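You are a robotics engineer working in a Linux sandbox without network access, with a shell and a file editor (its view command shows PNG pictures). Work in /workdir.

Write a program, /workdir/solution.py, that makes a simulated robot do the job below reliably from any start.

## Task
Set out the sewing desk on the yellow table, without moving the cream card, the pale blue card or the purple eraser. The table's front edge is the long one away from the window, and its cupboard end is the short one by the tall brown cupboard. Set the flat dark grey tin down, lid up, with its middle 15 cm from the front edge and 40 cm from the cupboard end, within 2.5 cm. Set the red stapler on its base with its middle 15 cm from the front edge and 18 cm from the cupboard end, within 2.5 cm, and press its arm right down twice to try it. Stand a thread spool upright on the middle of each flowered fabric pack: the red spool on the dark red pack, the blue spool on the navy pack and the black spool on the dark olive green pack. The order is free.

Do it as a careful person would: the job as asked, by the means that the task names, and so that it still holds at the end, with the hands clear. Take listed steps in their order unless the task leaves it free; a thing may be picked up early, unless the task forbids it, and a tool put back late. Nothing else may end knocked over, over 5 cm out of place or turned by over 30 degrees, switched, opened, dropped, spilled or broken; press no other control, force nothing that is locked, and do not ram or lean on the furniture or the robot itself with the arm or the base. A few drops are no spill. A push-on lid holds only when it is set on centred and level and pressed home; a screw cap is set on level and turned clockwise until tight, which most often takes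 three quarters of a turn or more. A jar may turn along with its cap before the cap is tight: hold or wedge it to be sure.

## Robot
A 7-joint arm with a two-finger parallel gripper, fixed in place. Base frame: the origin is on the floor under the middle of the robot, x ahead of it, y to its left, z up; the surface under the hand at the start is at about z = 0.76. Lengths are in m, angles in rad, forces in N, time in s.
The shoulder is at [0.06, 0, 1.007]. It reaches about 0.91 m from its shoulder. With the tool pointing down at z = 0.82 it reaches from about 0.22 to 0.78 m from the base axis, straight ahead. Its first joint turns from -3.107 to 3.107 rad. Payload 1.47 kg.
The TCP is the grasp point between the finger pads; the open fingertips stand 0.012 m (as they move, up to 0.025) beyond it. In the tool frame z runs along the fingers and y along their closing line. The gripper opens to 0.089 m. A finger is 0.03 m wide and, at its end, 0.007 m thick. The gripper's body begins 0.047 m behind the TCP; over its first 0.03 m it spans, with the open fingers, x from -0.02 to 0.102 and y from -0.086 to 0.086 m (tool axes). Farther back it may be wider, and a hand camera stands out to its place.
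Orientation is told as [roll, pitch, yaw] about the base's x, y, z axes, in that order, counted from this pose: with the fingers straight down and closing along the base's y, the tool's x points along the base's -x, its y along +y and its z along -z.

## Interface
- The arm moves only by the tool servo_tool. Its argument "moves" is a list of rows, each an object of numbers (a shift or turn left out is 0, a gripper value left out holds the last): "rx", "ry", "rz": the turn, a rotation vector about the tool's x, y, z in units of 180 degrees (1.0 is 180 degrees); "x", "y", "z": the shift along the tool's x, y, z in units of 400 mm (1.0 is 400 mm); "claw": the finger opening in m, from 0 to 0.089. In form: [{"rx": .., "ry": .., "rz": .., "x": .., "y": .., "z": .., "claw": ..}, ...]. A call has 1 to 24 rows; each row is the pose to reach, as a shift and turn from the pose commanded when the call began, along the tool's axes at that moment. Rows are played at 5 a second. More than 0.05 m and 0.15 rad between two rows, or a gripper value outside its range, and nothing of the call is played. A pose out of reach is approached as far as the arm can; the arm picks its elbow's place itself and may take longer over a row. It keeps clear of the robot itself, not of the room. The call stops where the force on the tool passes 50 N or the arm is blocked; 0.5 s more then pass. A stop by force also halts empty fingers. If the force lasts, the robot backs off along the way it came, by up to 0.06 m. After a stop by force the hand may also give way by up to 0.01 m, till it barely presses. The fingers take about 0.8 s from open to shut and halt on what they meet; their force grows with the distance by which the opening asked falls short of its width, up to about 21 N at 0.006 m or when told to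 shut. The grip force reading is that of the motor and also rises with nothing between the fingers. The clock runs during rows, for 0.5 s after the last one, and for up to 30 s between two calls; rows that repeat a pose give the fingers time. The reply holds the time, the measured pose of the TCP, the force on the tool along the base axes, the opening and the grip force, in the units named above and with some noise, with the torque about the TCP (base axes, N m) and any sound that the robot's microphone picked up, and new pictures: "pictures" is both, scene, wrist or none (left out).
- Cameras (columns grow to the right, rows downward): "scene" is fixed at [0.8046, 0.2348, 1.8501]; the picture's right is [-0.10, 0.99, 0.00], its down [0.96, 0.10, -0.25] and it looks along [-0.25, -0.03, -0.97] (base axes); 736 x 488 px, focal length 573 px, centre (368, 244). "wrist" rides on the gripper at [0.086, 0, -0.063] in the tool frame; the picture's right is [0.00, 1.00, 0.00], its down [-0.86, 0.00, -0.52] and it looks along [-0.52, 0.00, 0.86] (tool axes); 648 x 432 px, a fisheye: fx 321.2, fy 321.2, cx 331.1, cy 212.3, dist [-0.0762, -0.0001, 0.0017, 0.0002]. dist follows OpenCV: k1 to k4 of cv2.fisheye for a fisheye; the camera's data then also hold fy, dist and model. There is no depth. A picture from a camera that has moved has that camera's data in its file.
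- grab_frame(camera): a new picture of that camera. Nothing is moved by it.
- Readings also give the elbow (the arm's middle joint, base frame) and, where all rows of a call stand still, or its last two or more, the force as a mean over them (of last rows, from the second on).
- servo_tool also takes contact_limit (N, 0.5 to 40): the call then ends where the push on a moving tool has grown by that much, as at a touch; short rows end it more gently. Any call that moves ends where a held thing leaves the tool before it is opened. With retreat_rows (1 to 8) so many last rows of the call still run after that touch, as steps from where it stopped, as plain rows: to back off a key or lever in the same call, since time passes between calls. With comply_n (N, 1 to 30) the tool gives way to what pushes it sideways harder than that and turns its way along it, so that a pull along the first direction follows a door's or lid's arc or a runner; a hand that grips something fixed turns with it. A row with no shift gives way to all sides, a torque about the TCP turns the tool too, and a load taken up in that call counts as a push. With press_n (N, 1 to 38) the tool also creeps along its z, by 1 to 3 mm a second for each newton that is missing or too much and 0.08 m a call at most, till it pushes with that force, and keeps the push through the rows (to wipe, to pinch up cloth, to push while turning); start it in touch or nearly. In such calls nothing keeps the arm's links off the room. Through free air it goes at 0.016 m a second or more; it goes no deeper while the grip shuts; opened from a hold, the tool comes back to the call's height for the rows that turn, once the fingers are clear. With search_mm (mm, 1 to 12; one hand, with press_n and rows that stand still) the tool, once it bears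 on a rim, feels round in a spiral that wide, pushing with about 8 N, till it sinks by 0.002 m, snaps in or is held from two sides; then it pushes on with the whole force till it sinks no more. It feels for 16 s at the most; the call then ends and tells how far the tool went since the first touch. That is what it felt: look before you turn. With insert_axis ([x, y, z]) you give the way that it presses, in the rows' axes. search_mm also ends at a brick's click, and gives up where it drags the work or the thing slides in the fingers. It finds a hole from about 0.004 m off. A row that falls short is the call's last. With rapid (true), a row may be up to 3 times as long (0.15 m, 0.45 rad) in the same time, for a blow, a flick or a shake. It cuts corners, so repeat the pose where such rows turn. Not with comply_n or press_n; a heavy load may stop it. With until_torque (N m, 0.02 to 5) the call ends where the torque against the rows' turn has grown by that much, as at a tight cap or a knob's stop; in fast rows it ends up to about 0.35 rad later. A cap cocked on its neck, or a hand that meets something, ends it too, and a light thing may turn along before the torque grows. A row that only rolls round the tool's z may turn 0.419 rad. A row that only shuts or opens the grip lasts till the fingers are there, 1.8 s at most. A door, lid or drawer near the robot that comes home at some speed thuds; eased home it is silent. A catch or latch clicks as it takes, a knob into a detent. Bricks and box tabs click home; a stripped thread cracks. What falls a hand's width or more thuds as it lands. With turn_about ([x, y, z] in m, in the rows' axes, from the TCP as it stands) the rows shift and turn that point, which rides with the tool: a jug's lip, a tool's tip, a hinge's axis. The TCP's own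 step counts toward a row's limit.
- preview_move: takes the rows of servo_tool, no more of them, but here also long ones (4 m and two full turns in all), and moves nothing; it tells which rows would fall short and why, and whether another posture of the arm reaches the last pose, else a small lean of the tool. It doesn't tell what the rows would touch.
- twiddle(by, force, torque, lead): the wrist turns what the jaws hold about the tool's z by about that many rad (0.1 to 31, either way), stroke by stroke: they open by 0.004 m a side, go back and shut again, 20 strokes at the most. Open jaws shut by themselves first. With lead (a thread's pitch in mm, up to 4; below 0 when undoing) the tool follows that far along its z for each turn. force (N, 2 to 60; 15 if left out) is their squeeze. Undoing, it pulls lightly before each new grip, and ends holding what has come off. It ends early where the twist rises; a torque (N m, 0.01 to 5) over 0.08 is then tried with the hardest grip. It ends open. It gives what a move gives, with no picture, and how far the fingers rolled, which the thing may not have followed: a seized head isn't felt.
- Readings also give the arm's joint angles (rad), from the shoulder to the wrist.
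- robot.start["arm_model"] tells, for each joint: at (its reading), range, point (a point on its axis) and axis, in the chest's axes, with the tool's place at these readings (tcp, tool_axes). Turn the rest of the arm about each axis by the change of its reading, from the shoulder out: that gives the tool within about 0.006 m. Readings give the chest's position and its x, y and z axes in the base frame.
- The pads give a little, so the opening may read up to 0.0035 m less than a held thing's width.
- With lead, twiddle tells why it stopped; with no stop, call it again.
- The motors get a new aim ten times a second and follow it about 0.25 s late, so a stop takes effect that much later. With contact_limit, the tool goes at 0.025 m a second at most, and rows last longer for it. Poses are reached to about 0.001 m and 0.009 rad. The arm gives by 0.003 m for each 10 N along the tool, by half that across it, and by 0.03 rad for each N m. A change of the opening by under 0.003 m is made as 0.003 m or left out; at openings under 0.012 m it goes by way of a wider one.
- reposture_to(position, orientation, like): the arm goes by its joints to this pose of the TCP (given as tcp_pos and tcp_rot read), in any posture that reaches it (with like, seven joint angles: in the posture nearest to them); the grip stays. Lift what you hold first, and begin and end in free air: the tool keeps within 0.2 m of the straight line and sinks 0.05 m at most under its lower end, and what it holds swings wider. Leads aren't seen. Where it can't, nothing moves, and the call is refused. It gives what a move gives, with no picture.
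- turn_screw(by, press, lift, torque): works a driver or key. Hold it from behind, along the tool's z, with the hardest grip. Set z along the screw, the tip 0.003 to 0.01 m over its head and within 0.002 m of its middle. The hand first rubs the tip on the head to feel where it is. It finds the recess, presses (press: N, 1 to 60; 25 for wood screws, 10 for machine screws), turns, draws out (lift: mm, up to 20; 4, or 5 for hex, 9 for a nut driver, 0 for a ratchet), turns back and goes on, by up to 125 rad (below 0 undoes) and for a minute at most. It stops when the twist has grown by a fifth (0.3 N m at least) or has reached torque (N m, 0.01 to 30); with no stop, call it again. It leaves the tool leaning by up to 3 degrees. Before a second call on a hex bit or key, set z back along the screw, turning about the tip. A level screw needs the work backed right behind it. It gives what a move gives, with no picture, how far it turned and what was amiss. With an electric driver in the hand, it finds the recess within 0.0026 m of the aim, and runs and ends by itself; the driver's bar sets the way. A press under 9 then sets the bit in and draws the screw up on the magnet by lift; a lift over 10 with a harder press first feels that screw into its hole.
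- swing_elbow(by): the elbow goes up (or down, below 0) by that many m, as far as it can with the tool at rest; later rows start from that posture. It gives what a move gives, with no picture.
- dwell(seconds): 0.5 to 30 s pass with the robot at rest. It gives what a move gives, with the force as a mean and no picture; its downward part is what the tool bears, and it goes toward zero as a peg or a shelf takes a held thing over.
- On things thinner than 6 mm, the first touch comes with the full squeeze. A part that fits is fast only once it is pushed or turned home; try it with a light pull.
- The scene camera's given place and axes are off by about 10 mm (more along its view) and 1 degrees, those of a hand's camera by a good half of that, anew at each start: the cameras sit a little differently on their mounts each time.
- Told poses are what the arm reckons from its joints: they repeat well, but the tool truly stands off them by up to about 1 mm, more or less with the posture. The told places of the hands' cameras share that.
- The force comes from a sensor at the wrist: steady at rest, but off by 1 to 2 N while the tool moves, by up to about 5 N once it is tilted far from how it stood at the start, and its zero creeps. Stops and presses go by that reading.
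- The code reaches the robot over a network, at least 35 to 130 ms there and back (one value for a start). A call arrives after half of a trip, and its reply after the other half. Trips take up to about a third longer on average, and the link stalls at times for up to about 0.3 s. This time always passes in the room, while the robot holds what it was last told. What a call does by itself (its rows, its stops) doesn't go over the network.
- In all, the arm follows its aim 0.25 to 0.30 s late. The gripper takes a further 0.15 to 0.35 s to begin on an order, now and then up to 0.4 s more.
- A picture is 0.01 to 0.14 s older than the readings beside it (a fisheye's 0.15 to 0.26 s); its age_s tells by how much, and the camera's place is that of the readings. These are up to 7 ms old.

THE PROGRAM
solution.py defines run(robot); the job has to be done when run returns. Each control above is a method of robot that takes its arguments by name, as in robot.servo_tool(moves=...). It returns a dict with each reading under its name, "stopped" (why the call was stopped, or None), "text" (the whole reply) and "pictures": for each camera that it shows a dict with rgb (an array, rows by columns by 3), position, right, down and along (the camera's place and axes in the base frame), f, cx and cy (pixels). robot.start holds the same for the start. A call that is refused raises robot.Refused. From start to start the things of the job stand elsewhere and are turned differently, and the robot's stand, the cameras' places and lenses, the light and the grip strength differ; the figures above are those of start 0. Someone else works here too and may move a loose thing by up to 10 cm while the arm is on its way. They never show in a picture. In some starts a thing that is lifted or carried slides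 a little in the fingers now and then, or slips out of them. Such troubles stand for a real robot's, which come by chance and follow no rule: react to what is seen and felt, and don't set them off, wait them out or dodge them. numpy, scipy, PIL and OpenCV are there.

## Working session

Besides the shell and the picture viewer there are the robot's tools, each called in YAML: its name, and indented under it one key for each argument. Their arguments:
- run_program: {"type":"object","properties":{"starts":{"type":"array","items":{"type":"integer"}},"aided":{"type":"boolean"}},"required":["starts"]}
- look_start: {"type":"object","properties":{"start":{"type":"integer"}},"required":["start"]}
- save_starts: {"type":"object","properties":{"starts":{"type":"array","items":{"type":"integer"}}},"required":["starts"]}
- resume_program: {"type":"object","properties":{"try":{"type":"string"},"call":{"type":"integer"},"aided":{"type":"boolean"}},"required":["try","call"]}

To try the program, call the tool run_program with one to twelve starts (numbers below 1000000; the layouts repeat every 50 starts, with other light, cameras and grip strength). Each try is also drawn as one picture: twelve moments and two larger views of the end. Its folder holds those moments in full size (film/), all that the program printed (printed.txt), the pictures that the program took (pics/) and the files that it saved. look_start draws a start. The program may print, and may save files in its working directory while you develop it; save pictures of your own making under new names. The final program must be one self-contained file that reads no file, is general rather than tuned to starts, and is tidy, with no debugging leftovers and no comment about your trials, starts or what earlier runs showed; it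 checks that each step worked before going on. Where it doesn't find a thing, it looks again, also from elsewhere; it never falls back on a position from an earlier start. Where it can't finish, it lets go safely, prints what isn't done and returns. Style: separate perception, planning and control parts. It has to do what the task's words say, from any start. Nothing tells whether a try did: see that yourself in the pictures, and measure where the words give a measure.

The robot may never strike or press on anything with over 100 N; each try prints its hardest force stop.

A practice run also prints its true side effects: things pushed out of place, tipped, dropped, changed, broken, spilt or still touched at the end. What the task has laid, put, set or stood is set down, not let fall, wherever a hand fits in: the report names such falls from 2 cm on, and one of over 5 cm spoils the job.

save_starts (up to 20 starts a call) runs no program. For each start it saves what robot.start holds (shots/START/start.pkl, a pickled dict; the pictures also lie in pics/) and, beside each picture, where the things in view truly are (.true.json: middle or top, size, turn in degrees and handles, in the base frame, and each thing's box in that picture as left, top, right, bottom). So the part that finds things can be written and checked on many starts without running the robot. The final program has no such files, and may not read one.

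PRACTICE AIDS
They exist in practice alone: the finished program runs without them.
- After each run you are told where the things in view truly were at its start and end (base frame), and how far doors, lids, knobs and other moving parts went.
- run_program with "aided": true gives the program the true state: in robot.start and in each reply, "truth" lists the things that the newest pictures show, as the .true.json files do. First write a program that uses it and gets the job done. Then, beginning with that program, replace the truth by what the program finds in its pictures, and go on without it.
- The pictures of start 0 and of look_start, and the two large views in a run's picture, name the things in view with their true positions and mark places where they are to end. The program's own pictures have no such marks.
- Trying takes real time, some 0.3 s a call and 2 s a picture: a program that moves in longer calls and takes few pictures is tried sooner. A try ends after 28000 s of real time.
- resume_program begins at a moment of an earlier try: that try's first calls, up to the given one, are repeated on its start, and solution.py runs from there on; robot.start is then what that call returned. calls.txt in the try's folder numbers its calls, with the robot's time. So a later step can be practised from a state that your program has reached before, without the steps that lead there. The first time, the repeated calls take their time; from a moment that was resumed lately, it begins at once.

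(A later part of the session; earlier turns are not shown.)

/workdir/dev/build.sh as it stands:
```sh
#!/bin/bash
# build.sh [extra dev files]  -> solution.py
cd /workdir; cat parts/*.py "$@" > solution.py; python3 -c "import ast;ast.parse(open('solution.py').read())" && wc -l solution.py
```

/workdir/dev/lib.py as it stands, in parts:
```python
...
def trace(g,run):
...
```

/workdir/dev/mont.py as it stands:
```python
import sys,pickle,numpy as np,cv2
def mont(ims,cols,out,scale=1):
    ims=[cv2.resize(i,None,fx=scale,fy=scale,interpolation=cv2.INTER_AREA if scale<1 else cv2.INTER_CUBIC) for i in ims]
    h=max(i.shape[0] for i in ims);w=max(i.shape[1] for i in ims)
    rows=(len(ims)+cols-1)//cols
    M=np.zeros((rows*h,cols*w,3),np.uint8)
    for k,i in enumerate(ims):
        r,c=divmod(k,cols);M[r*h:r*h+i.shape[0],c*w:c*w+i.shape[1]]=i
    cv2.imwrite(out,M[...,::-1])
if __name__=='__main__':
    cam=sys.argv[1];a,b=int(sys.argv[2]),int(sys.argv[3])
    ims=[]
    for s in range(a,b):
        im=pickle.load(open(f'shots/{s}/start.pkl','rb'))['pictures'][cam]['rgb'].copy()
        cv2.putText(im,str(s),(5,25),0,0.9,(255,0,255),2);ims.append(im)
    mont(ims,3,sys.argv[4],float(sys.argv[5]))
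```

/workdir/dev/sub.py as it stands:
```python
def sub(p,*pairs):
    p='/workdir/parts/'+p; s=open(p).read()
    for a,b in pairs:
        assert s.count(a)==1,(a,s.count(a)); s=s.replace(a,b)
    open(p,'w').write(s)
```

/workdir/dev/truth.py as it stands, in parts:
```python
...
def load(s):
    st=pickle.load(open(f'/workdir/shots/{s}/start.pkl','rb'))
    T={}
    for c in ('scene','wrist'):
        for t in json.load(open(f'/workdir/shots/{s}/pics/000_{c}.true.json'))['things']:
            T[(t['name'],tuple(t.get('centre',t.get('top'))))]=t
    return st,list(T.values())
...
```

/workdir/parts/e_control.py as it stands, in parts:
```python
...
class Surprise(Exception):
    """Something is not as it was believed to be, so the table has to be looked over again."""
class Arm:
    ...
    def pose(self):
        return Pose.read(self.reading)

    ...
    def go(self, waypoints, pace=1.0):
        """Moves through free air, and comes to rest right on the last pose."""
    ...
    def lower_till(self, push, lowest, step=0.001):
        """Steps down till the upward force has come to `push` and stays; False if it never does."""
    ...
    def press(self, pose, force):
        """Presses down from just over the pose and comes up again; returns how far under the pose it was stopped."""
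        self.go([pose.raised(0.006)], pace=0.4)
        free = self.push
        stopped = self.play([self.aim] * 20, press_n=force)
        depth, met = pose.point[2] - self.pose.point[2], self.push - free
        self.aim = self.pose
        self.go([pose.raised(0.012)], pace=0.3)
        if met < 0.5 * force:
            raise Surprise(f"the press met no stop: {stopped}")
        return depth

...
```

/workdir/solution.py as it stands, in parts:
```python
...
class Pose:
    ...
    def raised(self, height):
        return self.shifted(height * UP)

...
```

```bash
cd /workdir; cat parts/f_job.py
```

```text
# ======================================================================================
# The job
# ======================================================================================

PRESSES = 2
PRESS_SPOT = (0.041, 0.0, 0.057)    # on the stapler's arm, near its head
PRESS_STROKE, PRESS_FORCE = 0.0125, 18.0
LID_SPOT, LID_FORCE = (0.0, 0.0, 0.034), 7.0
TABLE_TOLERANCE, PACK_TOLERANCE = 0.0235, 0.014
ATTEMPTS, ROUNDS = 5, 12    # at each step, and of looking the table over
ROOMY = 7.0             # a plan that costs more than this waits till the others are done
HOPELESS = 100.0        # and one that costs more than this is not tried


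class Job:
    """Looks the table over, does the steps that are open, and looks again till none is left."""

    def __init__(self, robot):
        self.robot, self.arm = robot, Arm(robot)
        self.mount_errors = {"wrist": np.zeros(6), "scene": np.zeros(6)}
        self.scene = None
        self.placed, self.presses, self.lid_in_doubt = set(), 0, False
        self.attempts, self.doubts = Counter(), Counter()
        self.mishaps = []

    # ---- looking ----

    def view(self, camera="wrist"):
        return self.arm.view(camera, self.mount_errors[camera])

    def views_from(self, table, lookouts):
        views = []
        for number, lookout in enumerate(lookouts):
            pose = lookout_pose(table, lookout)
            if self.scene and number == 0:
                self.unwind(pose)
            if self.scene and (number == 0 or lookouts is CLOSER_LOOKOUTS):
                self.arm.claw = OPEN
                self.arm.follow(plan_travel(self.scene, self.arm.aim, pose, OPEN))
            self.arm.follow([pose], settle=4)
            views.append(self.view())
            if number in (0, 4):
                views.append(self.view("scene"))
        return views

    def sight_table(self):
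        """The table's rough place, from the fixed camera or else from a look round with the hand."""
        views = [View(self.robot.start["pictures"]["scene"])]
        for azimuth in (0.0, -0.8, 0.8, -1.5, 1.5):
            table = find_table(views)
            if table:
                return table
            self.arm.reposture(Pose(at_height(0.38 * direction(azimuth), REST_Z + 0.05), azimuth, 0.4))
            self.arm.rest()
            views.append(self.view())
        raise Surprise("the table's edges do not show")

    def first_views(self):
        """Measures the cameras' mounting and the table; returns the table and the views taken."""
        self.arm.go([self.arm.aim.at_height(REST_Z)])
        table = self.sight_table()
        self.arm.reposture(lookout_pose(table, LOOKOUTS[0]).at_height(REST_Z))
        views = self.views_from(table, LOOKOUTS)
        close = [view for view in views if view.fisheye]
        self.mount_errors = calibrate(views, find_table(close) or table)
        table = refine_table(find_table(close) or table, close)
        if not table:
            raise Surprise("the table's edges do not show clearly")
        return table, views

    def look_over(self):
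        if self.scene:
            table, believed = self.scene.table, self.scene.things
            views = self.views_from(table, LOOKOUTS)
        else:
            (table, views), believed = self.first_views(), {}
        self.scene = read_scene(table, views, believed, self.mishaps)
        stuck = any(self.attempts[name] >= 2 and name not in self.placed for name in ORDER)
        if stuck or len(self.scene.things) < len(SHAPES):
            views += self.views_from(table, CLOSER_LOOKOUTS)
            self.scene = read_scene(table, views, believed, self.mishaps)

    def sight(self, name, view, least_seen=0.5, most=0.015):
        """Fits a thing to a close view, in which it must lie near to where it was believed to be."""
        believed = self.scene.things[name]
        thing, score = fit(replace(believed, shape=close_up(believed.shape)), [view], least_seen=least_seen)
        thing, seen = replace(thing, shape=believed.shape), score > believed.shape.believable
        self.scene.things[name] = thing if seen else believed
        if not seen or np.linalg.norm(thing.points - believed.points, axis=1).max() > most:
            raise Surprise(f"the {name} is not where it should be")
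        return thing

    def moved(self, names, view):
        """Those of the named things that have left their places. None is doubted more than twice."""
        views = [view, self.view("scene")]
        names = [name for name in names
                 if self.doubts[name] < 2 and any(has_left(self.scene.things[name], each) for each in views)]
        self.doubts.update(names)
        return names

    # ---- handling ----

    def unwind(self, goal):
        """Draws the hand in and gives the arm a fresh posture for the way to the goal."""
        self.arm.follow(plan_travel(self.scene, self.arm.aim, rest_pose(self.arm.aim), self.arm.claw))
        self.arm.reposture(rest_pose(goal))

    def reach(self, poses, opening):
        """Takes the empty hand over everything to the first of the poses, and on through the others."""
        self.unwind(poses[0])
        self.arm.claw = opening
        self.arm.go([*plan_travel(self.scene, self.arm.aim, poses[0], opening), *poses])

    def hover(self, name, pose, opening):
        """Goes to just short of a pose on a thing and looks; returns the pose, fitted to what it shows."""
        believed = self.scene.things[name]
        self.reach([pose.backed(CLEAR), pose.backed(HOVER)], opening)
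        view = self.view()
        thing = self.sight(name, view, least_seen=0.3)
        moved = self.moved(self.scene.things.keys() - {name}, view)
        if moved:
            raise Surprise(f"the {moved[0]} has been moved")
        return Pose(thing.to_base(believed.from_base(pose.point)), pose.heading + thing.yaw - believed.yaw, pose.tilt)

    def take(self, name, grip, pick):
        """Grips the thing; returns the pose at which that was."""
        pick = self.hover(name, pick, grip.opening)
        thing = self.scene.things[name]
        self.arm.go([pick.backed(HOVER - 0.005)])
        if self.arm.feel(pick, 5.0):
            if not thing.shape.lying or self.arm.pose.point[2] > pick.point[2] + 0.005:
                raise Surprise(f"the fingers met something beside the {name}")
            pick = self.arm.aim.raised(0.001)
            self.arm.go([pick])
        if not thing.shape.lying:
            self.sight(name, self.view(), least_seen=0.2, most=0.008)
            self.scene.things[name] = thing
        self.arm.close_on(grip.width)
        return pick

    def put(self, thing, grip, place):
        """Sets the held thing down as `thing`, lets go and checks that it stays. Returns how far it had slid."""
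        name = thing.shape.name
        slid = self.arm.set_down(place, grip.weight, 0.025 if name in PACK_GOALS else 0.008)
        self.scene.things[name] = thing
        self.arm.grip(grip.opening)
        self.arm.go([place.backed(CLEAR)], pace=0.4)
        self.sight(name, self.view())
        return slid

    def transfer(self, name, plan):
        if plan.cost > HOPELESS:
            raise Surprise(f"there is no safe way to move the {name}")
        pick = self.take(name, plan.grip, plan.pick)
        thing = self.scene.things[name]
        doubt, self.lid_in_doubt = self.lid_in_doubt, self.lid_in_doubt or name == "tin"
        route = plan_carry(self.scene, thing, plan.grip, pick, plan.place)
        self.arm.carry(route)
        near = {other for other, each in self.scene.things.items() if gap(each.place, plan.place.point) < 0.15}
        moved = self.moved(near - {name}, self.view())
        if moved:
            self.arm.carry(route[::-1])
            self.put(thing, plan.grip, pick)
            raise Surprise(f"the {moved[0]} has been moved")
        if not thing.shape.lying:
            self.placed.add(name)
        slid = self.put(plan.result, plan.grip, plan.place)
        self.lid_in_doubt = doubt or (name == "tin" and slid > 0.003)

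    def stand_up(self, name):
        """Looks which end of a lying spool is its head, and turns it over."""
        self.scene.things[name], pose = plan_inspection(self.scene, name)
        self.reach([pose], OPEN)
        view = self.view()
        spool = self.sight(name, view)
        if not shows_hole(spool, view):
            self.scene.things[name] = spool.end_for_end()
        self.transfer(name, plan_stand_up(self.scene, self.arm.joints, name))

    def try_stapler(self):
        pose = self.hover("stapler", plan_press(self.scene, "stapler", PRESS_SPOT), 0.0)
        while self.presses < PRESSES:
            if abs(self.arm.press(pose, PRESS_FORCE) - PRESS_STROKE) > 0.005:
                raise Surprise("the stapler's arm did not go right down")
            self.presses += 1

    def shut_lid(self):
        pose = self.hover("tin", plan_press(self.scene, "tin", LID_SPOT), 0.0)
        if abs(self.arm.press(pose, LID_FORCE)) > 0.003:
            raise Surprise("the tin's lid did not shut")
        self.lid_in_doubt = False

    # ---- choosing ----

    def is_upright(self, name):
        """Whether the thing was seen to stand, and its goal is known."""
        things = self.scene.things
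        return name in things and not things[name].shape.lying and PACK_GOALS.get(name, name) in things

    def is_in_place(self, name):
        if name not in self.placed or not self.is_upright(name):
            return False
        off = gap(self.scene.things[name].place, goal_of(self.scene, name))
        return off < (TABLE_TOLERANCE if name in TABLE_GOALS else PACK_TOLERANCE)

    def undone(self):
        steps = {f"placing the {name}": not (self.scene and self.is_in_place(name)) for name in ORDER}
        steps.update({"trying the stapler": self.presses < PRESSES, "shutting the tin": self.lid_in_doubt})
        return [step for step, is_open in steps.items() if is_open]

    def next_step(self):
        """Does what is due for a thing just handled. Else it places the first thing that has room,
        or the one with the most. False if nothing can be done."""
        things = self.scene.things
        due = {f"standing up the {name}": partial(self.stand_up, name) for name in things if things[name].shape.lying}
        if self.presses < PRESSES and self.is_in_place("stapler"):
            due["trying the stapler"] = self.try_stapler
        if self.lid_in_doubt and self.is_in_place("tin"):
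            due["shutting the tin"] = self.shut_lid
        for title, step in due.items():
            if self.attempts[title] < ATTEMPTS:
                self.attempts[title] += 1
                step()
                return True
        plans = {}
        for name in ORDER:
            if self.is_upright(name) and not self.is_in_place(name) and self.attempts[name] < ATTEMPTS:
                plans[name] = plan_transfer(self.scene, self.arm.joints, name)
                if plans[name].cost < ROOMY:
                    break
        if not plans:
            return False
        name = min(plans, key=lambda name: plans[name].cost)
        self.attempts[name] += 1
        self.transfer(name, plans[name])
        return True

    def work(self):
        for _ in range(ROUNDS):
            try:
                self.look_over()
                if not self.next_step():
                    return
                while self.next_step():
                    pass
            except (Surprise, self.robot.Refused) as surprise:
                print(f"Looking again: {surprise}")
                self.mishaps.append(self.arm.pose.point)
                with suppress(self.robot.Refused):
                    self.arm.withdraw()


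def run(robot):
    job = Job(robot)
    job.work()
    undone = job.undone()
    print("Not done: " + ", ".join(undone) if undone else "The sewing desk is set out.")
```

```bash
cd /workdir; cat runs/020_start544/events.txt; cat dev/t8.py; python3 dev/t8.py 020_start502 130 160; cat runs/020_start502/printed.txt
```

```text
[32] LOOK pic 9 tinn:208,694,0 star:189,371,0 erar:67,232,0 redk:485,305,0 olik:526,456,-3 navk:372,373,-1 blal:575,739,0 redl:279,259,0 blul:373,561,0
[32] TRANSFER red spool cost 1.7 reh 0.0 tilt 0.55>0.55 twist -1.0 -0.6 goal off 0
[49]   sight red spool pic 9 moved 1.6 q 0.95
[54]   sight red spool pic 11 moved 0.5 q 0.57
[56]   closed 0.0272
[80]   set_down 0.7 push 0.83
[84]   sight red spool pic 14 moved 0.7 q 0.89
[84] TRANSFER stapler cost 0.2 reh 0.0 tilt 0.20>0.20 twist -0.7 -0.7 goal off 0
[95]   sight stapler pic 15 moved 4.5 q 0.66
[99]   sight stapler pic 17 moved 3.5 q 0.74
[101]   closed 0.0352
[109]    call 61 stop: stopped in row 1: the force on the tool changed by as much as was asked; the commanded pos z=0.8253
[118]   set_down 26.5 push 7.41
[124]   sight stapler pic 20 moved 15.5 q 0.66
[124] SURPRISE the stapler is not where it should be holding False width 0.064
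[161] LOOK pic 30 tinn:209,694,0 star:150,195,0 erar:67,232,0 redk:486,305,0 olik:526,456,-3 navk:372,372,5 blal:575,739,0 redl:485,304,12 blul:373,560,0
[174]   sight stapler pic 30 moved 3.6 q 0.61
[186] SURPRISE the press met no stop: None holding False width 0.0
[223] LOOK pic 41 tinn:208,694,0 star:212,210,0 erar:67,232,0 redk:486,304,-1 olik:526,456,-2 navk:372,372,4 blal:576,739,1 redl:485,305,12 blul:373,561,0
[223] TRANSFER stapler cost 0.2 reh 0.0 tilt 0.20>0.20 twist -0.2 -0.7 goal off 0
[240]   sight stapler pic 41 moved 6.1 q 0.65
[244]   sight stapler pic 43 moved 3.1 q 0.76
[247]   closed 0.0352
[268]   set_down 0.3 push 2.35
[273]   sight stapler pic 46 moved 3.6 q 0.62
[281]   sight stapler pic 47 moved 2.4 q 0.68
[291]   press depth 12.3
[301]   press depth 12.3
[301] TRANSFER tin cost 0.2 reh 0.0 tilt 0.00>0.00 twist -1.2 -0.3 goal off 0
[315]   sight tin pic 49 moved 1.7 q 0.84
[319]   sight tin pic 51 moved 1.1 q 0.91
[322]   closed 0.0705
[343]   set_down 0.4 push 1.04
[348]   sight tin pic 54 moved 1.8 q 0.93
[348] TRANSFER black spool cost 0.5 reh 0.0 tilt 0.40>0.40 twist 0.3 0.7 goal off 0
[356]   sight black spool pic 55 moved 0.5 q 0.85
[361]   sight black spool pic 57 moved 0.5 q 0.92
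[363]   closed 0.0272
[383]   set_down 2.1 push 2.36
[388]   sight black spool pic 60 moved 0.5 q 0.83
[388] TRANSFER blue spool cost 0.0 reh 0.0 tilt 0.00>0.00 twist 0.1 0.1 goal off 0
[397]   sight blue spool pic 61 moved 1.1 q 0.92
[402]   sight blue spool pic 63 moved 0.7 q 0.92
[404]   closed 0.0272
[408]    call 230 stop: stopped in row 7: the held thing left the tool; the commanded pose is now the measured one z=0.8425
[408] SURPRISE it slipped out of the fingers holding False width 0.0
[446] LOOK pic 73 tinn:152,403,0 star:151,181,0 erar:67,232,0 redk:486,305,0 olik:526,456,-3 navk:372,372,5 blal:526,456,13 redl:485,304,12 blulL:372,484,0
[460]   sight blue spool pic 73 moved 0.7 q 0.54
[460]   hole True yaw 267 pitch 3 [(90, 177.0)]
[460] TRANSFER blue spool cost 1.8 reh 0.1 tilt -0.40>1.12 twist -1.4 -0.7 goal off 167
[472]   sight blue spool pic 74 moved 5.3 q 0.56
[479]   closed 0.0276
[510]   set_down -3.3 push 2.49
[514]   sight blue spool pic 78 moved 3.9 q 0.88
[514] TRANSFER blue spool cost 0.0 reh 0.0 tilt 0.00>0.00 twist 0.1 0.1 goal off 0
[524]   sight blue spool pic 79 moved 0.7 q 0.92
[528]   sight blue spool pic 81 moved 0.5 q 0.92
[530]   closed 0.0272
[548]   set_down 2.7 push 2.63
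[552]   sight blue spool pic 84 moved 3.2 q 0.83
[584] LOOK pic 94 tinn:152,403,0 star:151,181,0 erar:66,232,0 redk:486,305,0 olik:526,456,-3 navk:372,372,4 blal:526,456,13 redl:485,304,12 blul:373,375,18
real 1003s
import sys;sys.path.insert(0,'/workdir/dev')
from lib import *
load_parts(globals(),'abcd')
np.set_printoptions(linewidth=200,precision=3,suppress=True)
def show(run,t0,t1):
    L,T,V,TH,looks,calls=trace(globals(),run); print(run)
    for n,k,m,r in calls:
        if t0<=r['t']<=t1:
            P=Pose.read(r); print(' ',r['t'],n[:5],m,{a:np.round(b,2) for a,b in k.items()},P.point,'tw %.2f tilt %.2f'%(P.twist,P.tilt),r['gripper_width'],r['ft_force'],np.array(r['joint angles']),(r['stopped'] or '')[:40])
    return L
if __name__=='__main__':
    show(sys.argv[1],float(sys.argv[2]),float(sys.argv[3]))
020_start502
  131.4 servo 4 {} [ 0.34  -0.16   0.802] tw 0.18 tilt 0.00 0.0635 [0.5, 0.3, -0.3] [-0.333 -0.161 -0.199  2.766 -0.059  0.534 -0.218] 
  134.1 servo 10 {} [ 0.339 -0.161  0.902] tw 0.18 tilt 0.00 0.0635 [0.2, 0.0, 0.1] [-0.347 -0.431 -0.173  2.648 -0.089  0.92  -0.192] 
  136.4 servo 8 {} [ 0.344 -0.162  1.14 ] tw 0.18 tilt 0.00 0.0635 [0.4, 0.5, 0.3] [-0.325 -0.482 -0.136  1.993 -0.061  1.625 -0.19 ] 
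  139.0 repos 0 {'position': array([ 0.35, -0.16,  1.14]), 'orientation': array([ 0.  ,  0.  , -1.83]), 'like': array([-0.43, -0.48, -0.05,  1.99, -0.02,  1.62, -1.79])} [ 0.346 -0.157  1.14 ] tw 1.74 tilt 0.00 0.0635 [0.1, 0.3, 0.1] [-0.394 -0.48  -0.075  1.995 -0.033  1.625 -1.777] 
  141.8 servo 11 {} [ 0.379 -0.172  0.892] tw 1.74 tilt 0.00 0.0 [0.7, 0.5, 0.1] [-0.36  -0.257 -0.133  2.536 -0.042  0.864 -1.775] 
  144.1 servo 7 {} [ 0.379 -0.173  0.848] tw 1.74 tilt 0.00 0.0 [0.5, 0.3, 0.4] [-0.354 -0.159 -0.145  2.592 -0.033  0.712 -1.787] 
  148.7 servo 20 {'press_n': np.float64(18.0)} [ 0.379 -0.173  0.784] tw 1.74 tilt 0.00 0.0 [-5.8, 3.4, 16.7] [-0.344  0.026 -0.152  2.632  0.009  0.489 -1.817] 
  151.3 servo 10 {} [ 0.378 -0.172  0.847] tw 1.74 tilt 0.00 0.0 [0.1, 0.2, -0.2] [-0.347 -0.166 -0.152  2.601 -0.037  0.702 -1.782] 
  153.0 servo 5 {} [ 0.379 -0.173  0.853] tw 1.74 tilt 0.00 0.0 [0.5, 0.1, -0.1] [-0.347 -0.176 -0.152  2.592 -0.038  0.721 -1.78 ] 
  154.8 servo 4 {} [ 0.379 -0.173  0.853] tw 1.74 tilt 0.00 0.0248 [0.1, 0.3, -0.4] [-0.347 -0.176 -0.152  2.592 -0.038  0.721 -1.78 ] 
  156.2 servo 4 {} [ 0.379 -0.173  0.853] tw 1.74 tilt 0.00 0.0248 [0.4, -0.1, -0.4] [-0.347 -0.176 -0.152  2.592 -0.038  0.721 -1.78 ] 
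  158.0 servo 6 {} [ 0.378 -0.173  0.91 ] tw 1.74 tilt 0.00 0.0248 [0.3, 0.0, 0.4] [-0.346 -0.295 -0.148  2.513 -0.052  0.916 -1.768] 
Looking again: the press met no stop: None
The sewing desk is set out.
```

```bash
cd /workdir; python3 dev/t8.py 020_start544 100 190; ls runs/020_start544 runs/020_start544/film; cat dev/showtr.py
```

```text
020_start544
  101.4 servo 4 {} [ 0.378 -0.221  0.802] tw -0.73 tilt 0.20 0.0352 [0.5, 0.4, 0.4] [-0.632 -0.017  0.038  2.667 -0.365  0.353  0.995] 
  103.8 servo 6 {} [ 0.378 -0.222  0.824] tw -0.73 tilt 0.20 0.0352 [-0.1, 0.2, -2.5] [-0.62  -0.089  0.037  2.662 -0.298  0.426  0.937] 
  107.4 servo 15 {} [ 0.34  -0.411  0.826] tw -0.69 tilt 0.20 0.0355 [1.2, 3.5, 3.7] [-0.796  0.218 -0.15   2.274 -0.173  0.499  0.775] 
  108.7 servo 1 {'contact_limit': np.float64(2.0)} [ 0.339 -0.412  0.825] tw -0.69 tilt 0.19 0.0355 [-0.7, -0.2, 0.3] [-0.798  0.22  -0.152  2.271 -0.171  0.503  0.771] stopped in row 1: the force on the tool 
  111.2 servo 5 {} [ 0.34  -0.411  0.829] tw -0.69 tilt 0.20 0.0355 [1.4, -1.9, 1.7] [-0.794  0.209 -0.152  2.276 -0.175  0.503  0.775] 
  112.8 servo 5 {} [ 0.34  -0.41   0.829] tw -0.69 tilt 0.20 0.0355 [1.8, -0.5, 2.4] [-0.794  0.209 -0.154  2.274 -0.173  0.506  0.778] 
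  114.0 servo 3 {} [ 0.34  -0.41   0.829] tw -0.69 tilt 0.20 0.0355 [2.2, -0.3, 3.8] [-0.794  0.209 -0.154  2.276 -0.173  0.506  0.778] 
  115.2 servo 3 {} [ 0.34  -0.41   0.829] tw -0.70 tilt 0.20 0.0355 [1.6, 0.7, 5.6] [-0.792  0.209 -0.154  2.276 -0.176  0.504  0.782] 
  116.4 servo 3 {} [ 0.34  -0.41   0.829] tw -0.70 tilt 0.20 0.0355 [1.0, 1.4, 7.5] [-0.791  0.208 -0.155  2.278 -0.18   0.501  0.785] 
  117.8 servo 4 {} [ 0.34  -0.41   0.829] tw -0.70 tilt 0.20 0.0355 [1.1, 1.5, 7.3] [-0.791  0.209 -0.155  2.278 -0.18   0.501  0.785] 
  121.1 servo 4 {} [ 0.339 -0.411  0.83 ] tw -0.70 tilt 0.19 0.064 [0.1, -0.1, -0.3] [-0.791  0.209 -0.155  2.267 -0.175  0.518  0.782] 
  123.5 servo 9 {} [ 0.339 -0.39   0.899] tw -0.72 tilt 0.20 0.064 [0.2, 0.1, -0.4] [-0.757  0.021 -0.152  2.269 -0.185  0.705  0.799] 
  125.1 servo 4 {} [ 0.339 -0.39   0.899] tw -0.72 tilt 0.20 0.064 [0.2, 0.2, -0.1] [-0.757  0.021 -0.152  2.269 -0.185  0.705  0.799] 
  126.5 servo 4 {} [ 0.339 -0.39   0.899] tw -0.72 tilt 0.20 0.064 [0.2, 0.1, -0.4] [-0.757  0.021 -0.152  2.269 -0.185  0.705  0.799] 
  127.7 servo 3 {} [ 0.339 -0.39   0.91 ] tw -0.72 tilt 0.20 0.064 [0.1, -0.1, -0.1] [-0.756  0.003 -0.152  2.257 -0.183  0.737  0.796] 
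  131.5 servo 14 {} [ 0.25  -0.286  1.14 ] tw -0.72 tilt 0.20 0.064 [0.5, -0.3, -0.2] [-0.761 -0.562 -0.093  2.1   -0.183  1.456  0.74 ] 
  134.1 repos 0 {'position': array([ 0.2 , -0.32,  1.14]), 'orientation': array([0.  , 0.45, 2.84]), 'like': array([-0.93, -0.67, -0.31,  2.22,  0.16,  1.28, -0.93])} [ 0.204 -0.32   1.14 ] tw 0.70 tilt 0.45 0.064 [0.1, 0.1, 0.0] [-0.895 -0.675 -0.332  2.222  0.145  1.276 -0.911] 
  136.2 servo 6 {} [ 0.272 -0.425  1.096] tw 0.70 tilt 0.45 0.0887 [0.0, 0.0, -0.1] [-0.773 -0.264 -0.429  2.04   0.274  1.068 -1.005] 
  138.1 servo 6 {} [ 0.272 -0.425  1.066] tw 0.70 tilt 0.45 0.0887 [0.1, 0.1, -0.3] [-0.77  -0.258 -0.438  2.119  0.288  0.99  -1.037] 
  141.4 servo 12 {} [ 0.508 -0.26   1.122] tw 0.47 tilt 0.54 0.0887 [-0.2, 0.0, -0.4] [-0.497 -0.202 -0.126  1.99   0.351  0.935 -0.777] 
  144.4 servo 11 {} [ 0.725 -0.238  1.106] tw 0.21 tilt 0.70 0.0887 [-0.1, -0.1, -0.4] [-0.351  0.323 -0.035  1.518  0.318  0.644 -0.466] 
  147.3 servo 11 {} [ 0.632 -0.042  1.061] tw 0.37 tilt 0.56 0.0887 [0.0, -0.1, -0.1] [-0.237 -0.035  0.103  2.011  0.372  0.681 -0.667] 
  150.3 servo 11 {} [0.522 0.186 1.06 ] tw 0.36 tilt 0.60 0.0887 [0.1, 0.0, -0.2] [-0.045 -0.326  0.339  2.3    0.55   0.649 -0.749] 
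  154.2 servo 15 {} [0.353 0.002 1.061] tw 1.89 tilt 0.20 0.0887 [0.1, -0.1, 0.0] [-0.007 -0.571 -0.098  2.283  0.129  1.513 -2.   ] 
  159.8 servo 24 {} [ 0.342 -0.094  1.069] tw -0.86 tilt 0.11 0.0887 [0.1, 0.1, 0.0] [-0.948 -0.798  0.456  2.353  0.271  1.442  0.503] 
  161.4 servo 5 {} [ 0.341 -0.096  1.068] tw -0.92 tilt 0.10 0.0887 [0.1, 0.2, -0.3] [-0.969 -0.791  0.466  2.342  0.272  1.454  0.559] 
  169.7 servo 4 {} [ 0.366 -0.104  1.14 ] tw -0.92 tilt 0.10 0.0887 [-0.1, 0.1, -0.1] [-1.004 -0.641  0.468  2.051  0.216  1.595  0.602] 
  171.3 repos 0 {'position': array([ 0.26, -0.27,  1.14]), 'orientation': array([0.  , 0.  , 1.56]), 'like': array([-0.82, -0.43, -0.08,  1.96, -0.03,  1.61,  0.68])} [ 0.263 -0.274  1.139] tw -0.77 tilt -0.00 0.0887 [0.2, 0.2, 0.1] [-0.808 -0.429 -0.091  1.958 -0.037  1.613  0.682] 
  174.4 servo 11 {} [ 0.339 -0.354  0.891] tw -0.77 tilt 0.00 0.0 [0.4, 0.0, 0.0] [-0.778  0.031 -0.124  2.236  0.003  0.873  0.672] 
  176.8 servo 7 {} [ 0.336 -0.356  0.848] tw -0.76 tilt 0.00 0.0 [0.4, 0.1, -0.2] [-0.78   0.112 -0.131  2.283  0.019  0.747  0.651] 
  181.4 servo 20 {'press_n': np.float64(18.0)} [ 0.336 -0.355  0.784] tw -0.76 tilt 0.00 0.0 [-5.4, 6.6, 18.2] [-0.782  0.257 -0.126  2.318  0.063  0.569  0.618] 
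  184.0 servo 10 {} [ 0.338 -0.356  0.846] tw -0.76 tilt 0.00 0.0 [0.2, 0.2, -0.1] [-0.763  0.117 -0.147  2.281  0.024  0.742  0.649] 
  185.6 servo 5 {} [ 0.337 -0.355  0.854] tw -0.77 tilt 0.00 0.0 [0.0, 0.1, -0.2] [-0.759  0.099 -0.148  2.276  0.019  0.764  0.661] 
  187.4 servo 4 {} [ 0.337 -0.355  0.854] tw -0.77 tilt 0.00 0.0249 [0.0, 0.0, -0.2] [-0.761  0.099 -0.148  2.276  0.019  0.764  0.661] 
  188.8 servo 4 {} [ 0.337 -0.355  0.854] tw -0.77 tilt 0.00 0.0249 [0.0, 0.0, -0.2] [-0.761  0.099 -0.148  2.276  0.019  0.764  0.661] 
runs/020_start544:
calls.txt
events.txt
film
film.png
pics
printed.txt
solution.py
trace.pkl

runs/020_start544/film:
00_0s.png
01_30s.png
02_84s.png
03_114s.png
04_150s.png
05_212s.png
06_281s.png
07_392s.png
08_422s.png
09_473s.png
10_536s.png
11_584s.png
import sys,pickle,cv2,glob;sys.path.insert(0,'/workdir/dev')
from mont import mont
run=sys.argv[1]; idx=eval(sys.argv[2]); cols=int(sys.argv[3]) if len(sys.argv)>3 else 2; sc=float(sys.argv[4]) if len(sys.argv)>4 else 1
L=pickle.load(open(glob.glob(f'/workdir/runs/{run}/trace.pkl')[0],'rb'))['log']
ims=[]
for i in idx:
    im=cv2.imdecode(L[i]['pic']['rgb'],1).copy(); cv2.putText(im,f"{i} t{L[i]['tag']}",(5,22),0,.7,(255,0,255),2); ims.append(im)
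mont(ims,cols,'/workdir/dev/m.png',sc)
```

```bash
cd /workdir; python3 - <<'E'
import pickle
for r in ('020_start544','020_start502'):
    D=pickle.load(open(f'runs/{r}/trace.pkl','rb'))
    L=D['log']
    print(r,[(i,l['tag']) for i,l in enumerate(L)][:50])
E
cat dev/trace.py | head -80
```

```text
020_start544 [(0, '8'), (1, '8'), (2, '12'), (3, '15'), (4, '18'), (5, '21'), (6, '21'), (7, '25'), (8, '32'), (9, '49'), (10, '49'), (11, '54'), (12, '65'), (13, '65'), (14, '84'), (15, '95'), (16, '95'), (17, '99'), (18, '107'), (19, '107'), (20, '124'), (21, '138'), (22, '138'), (23, '141'), (24, '144'), (25, '147'), (26, '150'), (27, '150'), (28, '154'), (29, '161'), (30, '174'), (31, '174'), (32, '200'), (33, '200'), (34, '203'), (35, '206'), (36, '209'), (37, '212'), (38, '212'), (39, '216'), (40, '223'), (41, '240'), (42, '240'), (43, '244'), (44, '253'), (45, '253'), (46, '273'), (47, '281'), (48, '281'), (49, '315')]
020_start502 [(0, '8'), (1, '8'), (2, '11'), (3, '14'), (4, '17'), (5, '20'), (6, '20'), (7, '24'), (8, '31'), (9, '48'), (10, '48'), (11, '52'), (12, '61'), (13, '61'), (14, '81'), (15, '93'), (16, '93'), (17, '98'), (18, '113'), (19, '113'), (20, '134'), (21, '142'), (22, '142'), (23, '166'), (24, '166'), (25, '169'), (26, '172'), (27, '175'), (28, '178'), (29, '178'), (30, '182'), (31, '189'), (32, '207'), (33, '207'), (34, '211'), (35, '226'), (36, '226'), (37, '246'), (38, '252'), (39, '252'), (40, '285'), (41, '285'), (42, '290'), (43, '302'), (44, '302'), (45, '312'), (46, '320'), (47, '320'), (48, '339'), (49, '339')]


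# ---- dev tracing ----
import pickle as _pk, time as _tm, traceback as _tb
_LOG=[]; _EV=[]
def _ev(job,*a): _EV.append(f"[{job.arm.reading['t']:.0f}] "+' '.join(str(x) for x in a))
def _wrapm(cls,name,after):
    f=getattr(cls,name)
    def g(self,*a,**k):
        try: r=f(self,*a,**k)
        except Exception as e:
            if cls is Job: _ev(self,name,'raised',repr(e))
            raise
        after(self,r,*a,**k); return r
    setattr(cls,name,g)
_J=[]
class _Spy:
    def __init__(s,r): s.r=r; s.start=r.start; s.Refused=r.Refused; s.last=r.start; s.calls=[]
    def __getattr__(s,n):
        f=getattr(s.r,n)
        def g(**k):
            r=f(**k)
            if n=='grab_frame':
                c=k['camera']; _LOG.append(dict(tag=f"{s.last['t']:.0f}",cam=c,pic=r['pictures'][c],reading={k:v for k,v in s.last.items() if k not in('pictures','truth')},truth=r.get('truth')))
            else:
                s.last=r; s.calls.append((n,{a:b for a,b in k.items() if a!='moves'},len(k.get('moves',[])),{a:b for a,b in r.items() if a not in('pictures','truth')}))
                if r['stopped']: _EV.append(f"[{r['t']:.0f}]    call {len(s.calls)+len(_LOG)} stop: {r['stopped'][:90]} z={r['tcp_pos'][2]}")
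            return r
        return g
def _st(job): return {n:(int(t.shape.lying),t.place,t.yaw) for n,t in job.scene.things.items()}
def _after_look(job,r):
    _LOG[-1]['things']=_st(job); _LOG[-1]['table']=(job.scene.table.corner,job.scene.table.angle); _LOG[-1]['err']=job.mount_errors
    _ev(job,'LOOK pic',len(_LOG),' '.join(f"{n[:3]}{n[-1]}{'L'*t.shape.lying}:{','.join(str(round(x*1000)) for x in job.scene.table.from_base(t.place))}" for n,t in job.scene.things.items()))
_wrapm(Job,'look_over',_after_look)
_fit=fit; _lastfit=[None]
def fit(*a,**k):
    r=_fit(*a,**k); _lastfit[0]=r[1]; return r
_sight=Job.sight
def _s(j,n,*a,**k):
    b=j.scene.things[n]
    try: return _sight(j,n,*a,**k)
    finally: _ev(j,'  sight',n,'pic',len(_LOG)-1,f'moved {np.linalg.norm(j.scene.things[n].points-b.points,axis=1).max()*1000:.1f} q {_lastfit[0]:.2f}')
Job.sight=_s
_wd=Arm.withdraw
def _w(a):
    import sys; _ev(_J[0],'SURPRISE',str(sys.exc_info()[1])[:150],'holding',a.holding,'width',a.width); return _wd(a)
Arm.withdraw=_w
_tr=Job.transfer
def _transfer(j,n,p):
    _ev(j,'TRANSFER',n,f'cost {p.cost:.1f} reh {rehearse(j.scene,j.arm.joints,p.pick,p.place):.1f} {"ends "*(p.grip is END_GRIP)}{"to flat "*p.result.shape.lying}tilt {p.pick.tilt:.2f}>{p.place.tilt:.2f} twist {p.pick.twist:.1f} {p.place.twist:.1f} goal off {gap(p.result.place,goal_of(j.scene,n))*1000:.0f}'); return _tr(j,n,p)
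Job.transfer=_transfer
_wrapm(Arm,'set_down',lambda a,r,*x:_ev(_J[0],f'  set_down {r*1000:.1f} push {a.push}'))
_wrapm(Arm,'press',lambda a,r,*x:_ev(_J[0],f'  press depth {r*1000:.1f}'))
_wrapm(Arm,'close_on',lambda a,r,*x:_ev(_J[0],f'  closed {a.width}'))
_sh=shows_hole
def shows_hole(s,v):
    r=_sh(s,v); _ev(_J[0],'  hole',r,'yaw',round(np.degrees(s.yaw)),'pitch',round(np.degrees(s.pitch)),[(t['tilt'],t['yaw']) for t in _LOG[-1]['truth'] or [] if t['name']=='thread spool' and t['tilt']>20]); return r
_init=Job.__init__
def _i(j,r): _init(j,r); _J[:]=[j]
Job.__init__=_i
_run=run
def run(robot):
    spy=_Spy(robot); t0=_tm.time()
    _J[:]=[]
    try: (_dev if '_dev' in globals() else _run)(spy)
    except BaseException:
        _EV.append(_tb.format_exc()); raise
    finally:
        for l in _LOG: l['pic']=dict(l['pic'],rgb=cv2.imencode('.png',l['pic']['rgb'])[1])
        _pk.dump(dict(log=_LOG,calls=spy.calls),open('trace.pkl','wb')); open('events.txt','w').write('\n'.join(_EV)+f'\nreal {_tm.time()-t0:.0f}s\n')
```

View /workdir/runs/020_start544/film.png

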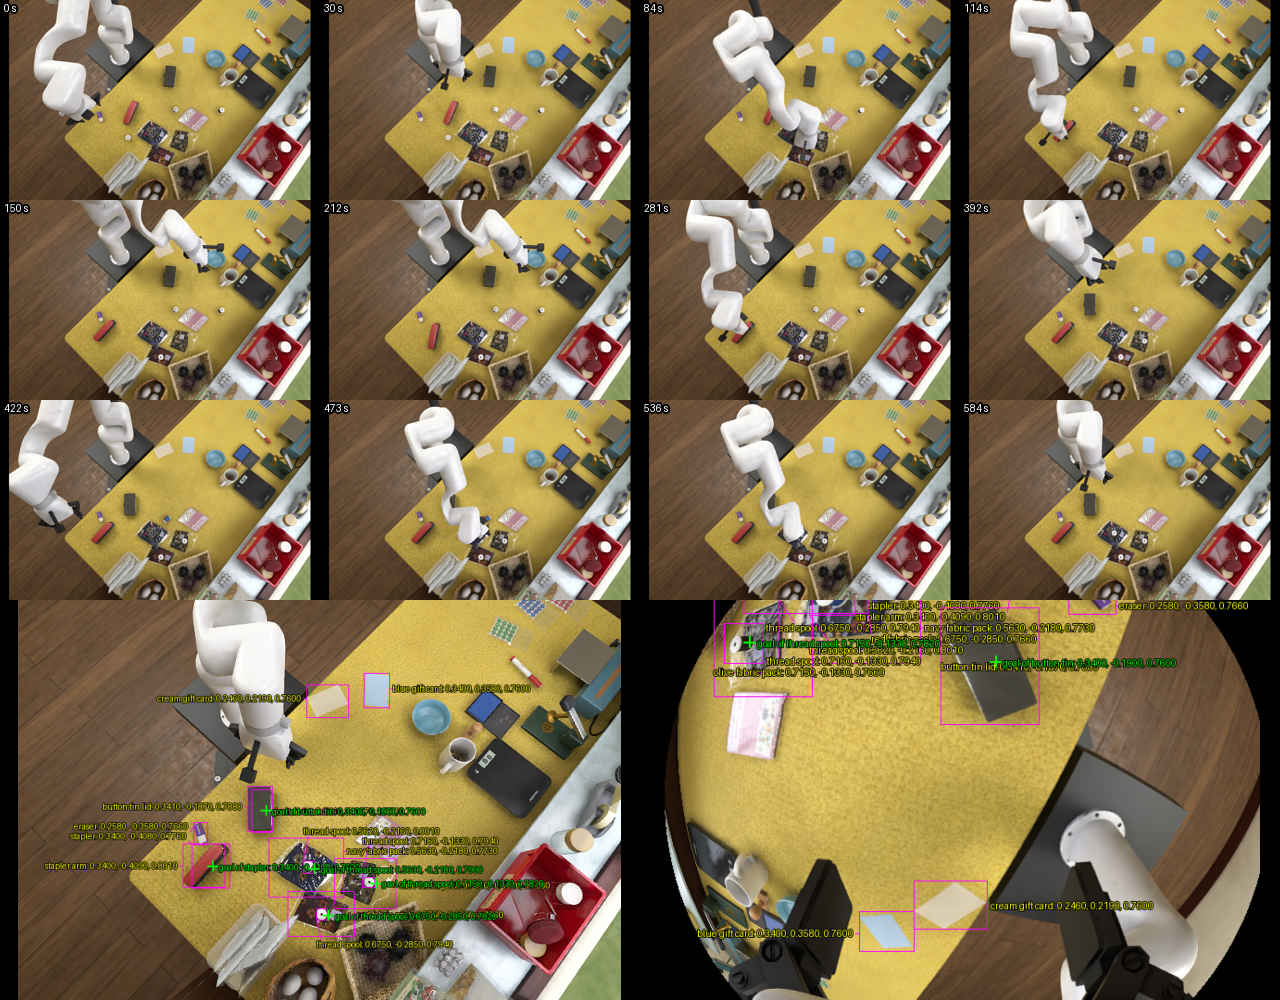

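```bash
cd /workdir; python3 - <<'E'
import pickle
for r,idx in (('020_start544',(14,15,17,18,19,20,21,22,29,30,31,32,33,41,46,47,48)),('020_start502',(15,17,20,21,22,23,24,32,37,38,39))):
    D=pickle.load(open(f'runs/{r}/trace.pkl','rb'))
    L=D['log']
    for i in idx:
        l=L[i]
        print(r,i,l['tag'],l['cam'],[ {k:v for k,v in t.items() if k in('name','middle','top','yaw','tilt')} for t in l['truth'] or [] if 'stapler' in t['name']])
E
python3 dev/showtr.py 020_start544 "[30,31,32,33]" 2 1; cp dev/m.png dev/m1.png; python3 dev/showtr.py 020_start502 "[21,22,23,24]" 2 1
```

```text
020_start544 14 84 wrist [{'name': 'stapler', 'yaw': -70.0, 'tilt': 0}, {'name': 'stapler arm'}]
020_start544 15 95 wrist [{'name': 'stapler', 'yaw': -70.0, 'tilt': 0}, {'name': 'stapler arm'}]
020_start544 17 99 wrist [{'name': 'stapler', 'yaw': -70.0, 'tilt': 0}, {'name': 'stapler arm'}]
020_start544 18 107 wrist [{'name': 'stapler', 'yaw': -90.0, 'tilt': 0}, {'name': 'stapler arm'}]
020_start544 19 107 scene [{'name': 'stapler', 'yaw': -90.0, 'tilt': 0}, {'name': 'stapler arm'}]
020_start544 20 124 wrist [{'name': 'stapler', 'yaw': -91.0, 'tilt': 0}, {'name': 'stapler arm'}]
020_start544 21 138 wrist [{'name': 'stapler', 'yaw': -91.0, 'tilt': 0}, {'name': 'stapler arm'}]
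020_start544 22 138 scene [{'name': 'stapler', 'yaw': -91.0, 'tilt': 0}, {'name': 'stapler arm'}]
020_start544 29 161 wrist [{'name': 'stapler', 'yaw': -91.0, 'tilt': 0}, {'name': 'stapler arm'}]
020_start544 30 174 wrist [{'name': 'stapler', 'yaw': -91.0, 'tilt': 0}, {'name': 'stapler arm'}]
020_start544 31 174 scene [{'name': 'stapler', 'yaw': -91.0, 'tilt': 0}, {'name': 'stapler arm'}]
020_start544 32 200 wrist [{'name': 'stapler', 'yaw': -57.0, 'tilt': 0}, {'name': 'stapler arm'}]
020_start544 33 200 scene [{'name': 'stapler', 'yaw': -57.0, 'tilt': 0}, {'name': 'stapler arm'}]
020_start544 41 240 wrist [{'name': 'stapler', 'yaw': -57.0, 'tilt': 0}, {'name': 'stapler arm'}]
020_start544 46 273 wrist [{'name': 'stapler', 'yaw': -90.0, 'tilt': 0}, {'name': 'stapler arm'}]
020_start544 47 281 wrist [{'name': 'stapler', 'yaw': -90.0, 'tilt': 0}, {'name': 'stapler arm'}]
020_start544 48 281 scene [{'name': 'stapler', 'yaw': -90.0, 'tilt': 0}, {'name': 'stapler arm'}]
020_start502 15 93 wrist [{'name': 'stapler', 'yaw': -70.0, 'tilt': 0}, {'name': 'stapler arm'}]
020_start502 17 98 wrist [{'name': 'stapler', 'yaw': -70.0, 'tilt': 0}, {'name': 'stapler arm'}]
020_start502 20 134 wrist [{'name': 'stapler', 'yaw': 165.0, 'tilt': 0}, {'name': 'stapler arm'}]
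020_start502 21 142 wrist [{'name': 'stapler', 'yaw': 165.0, 'tilt': 0}, {'name': 'stapler arm'}]
020_start502 22 142 scene [{'name': 'stapler', 'yaw': 165.0, 'tilt': 0}, {'name': 'stapler arm'}]
020_start502 23 166 wrist [{'name': 'stapler', 'yaw': -169.0, 'tilt': 0}, {'name': 'stapler arm'}]
020_start502 24 166 scene [{'name': 'stapler', 'yaw': -169.0, 'tilt': 0}, {'name': 'stapler arm'}]
020_start502 32 207 wrist [{'name': 'stapler', 'yaw': -169.0, 'tilt': 0}, {'name': 'stapler arm'}]
020_start502 37 246 wrist [{'name': 'stapler arm'}]
020_start502 38 252 wrist [{'name': 'stapler arm'}]
020_start502 39 252 scene [{'name': 'stapler', 'yaw': -45.0, 'tilt': 0}, {'name': 'stapler arm'}]
```

View /workdir/dev/m1.png

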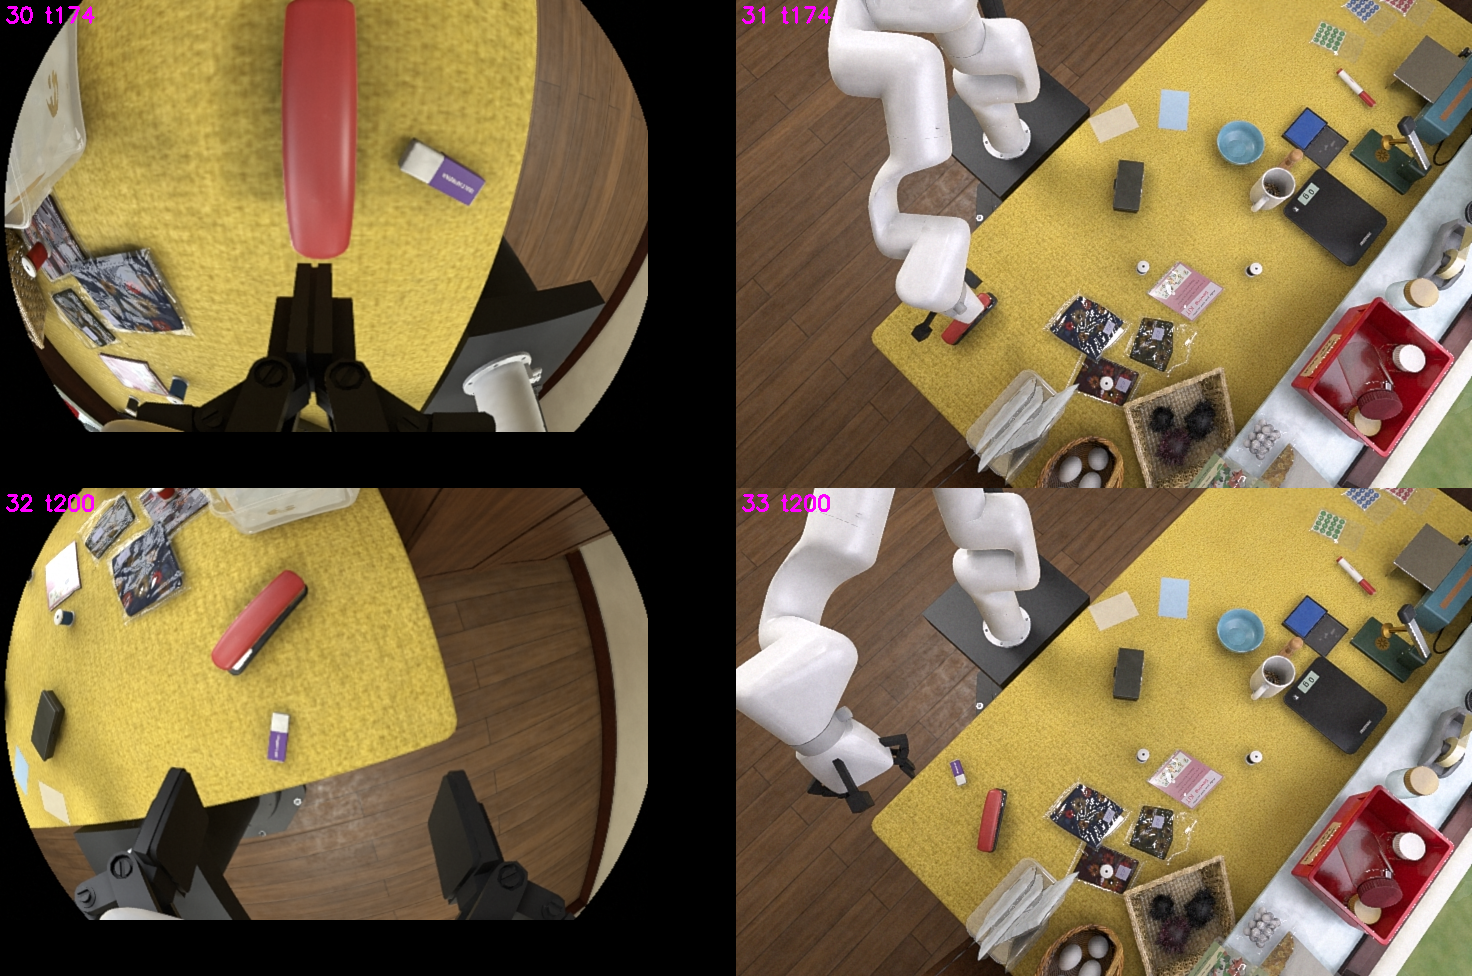

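View /workdir/dev/m.png

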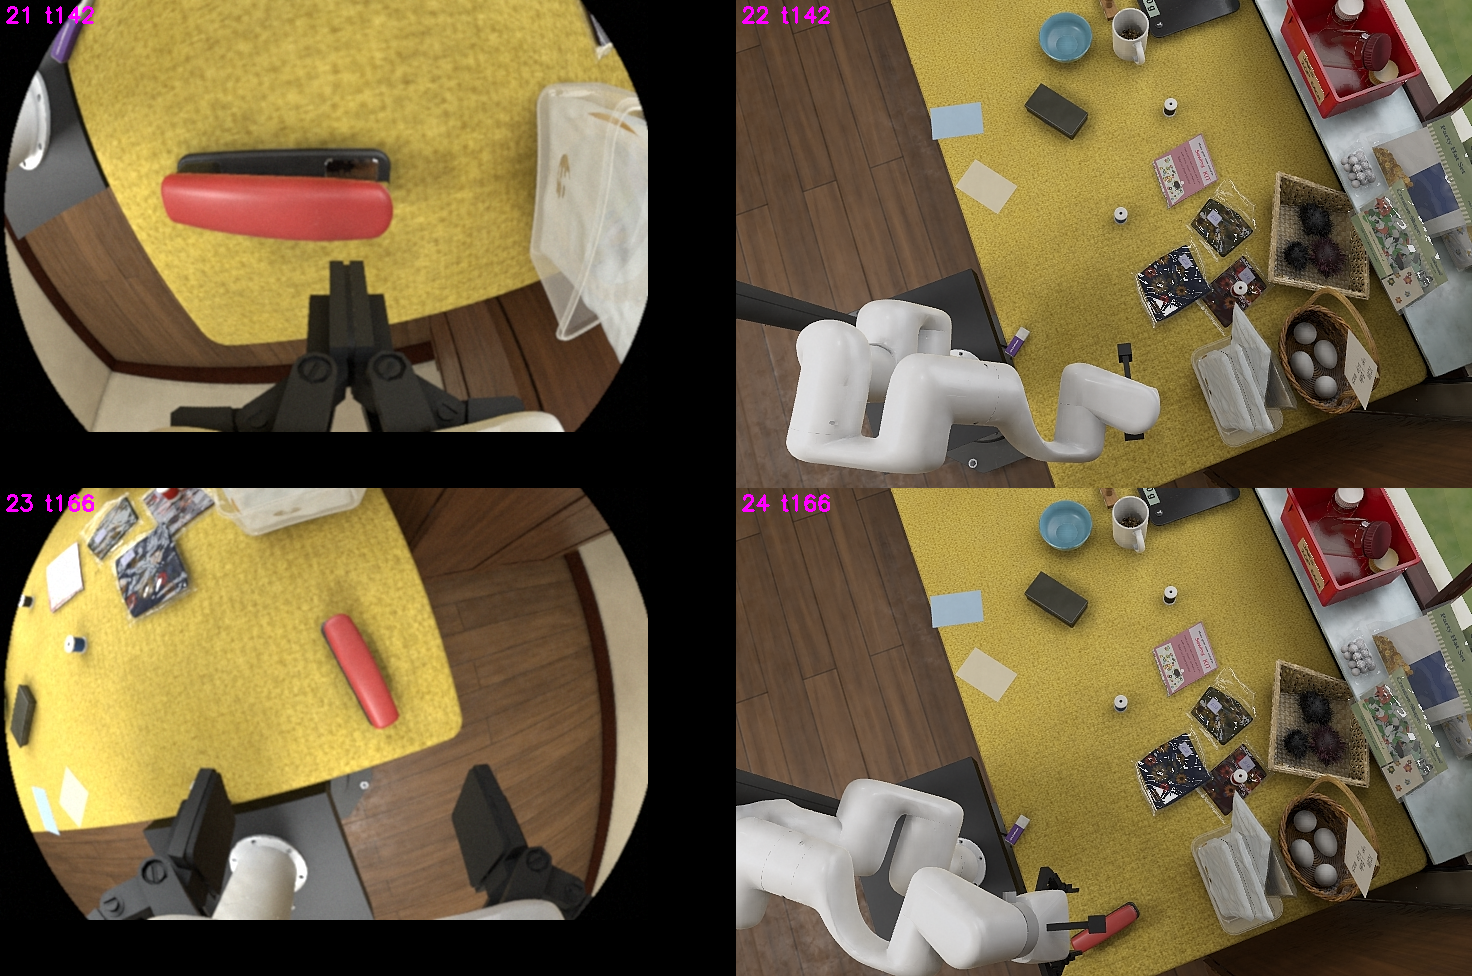

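```bash
cd /workdir/dev; python3 - <<'E'
from sub import sub
sub('e_control.py',
('''        """Presses down from just over the pose and comes up again; returns how far under the pose it was stopped."""
        self.go([pose.raised(0.006)], pace=0.4)
        free = self.push
''','''        """Feels for a thing at the pose, presses it and comes up again; returns how far under the pose it stopped."""
        self.go([pose.raised(0.006)], pace=0.4)
        free = self.push
        if not self.lower_till(free + 0.8, pose.point[2] - 0.009, step=0.002):
            raise Surprise("the fingers met nothing to press")
'''))
E
cd ..; dev/build.sh dev/trace.py; wc -l solution.py
```

```text
1777 solution.py
1777 solution.py
```

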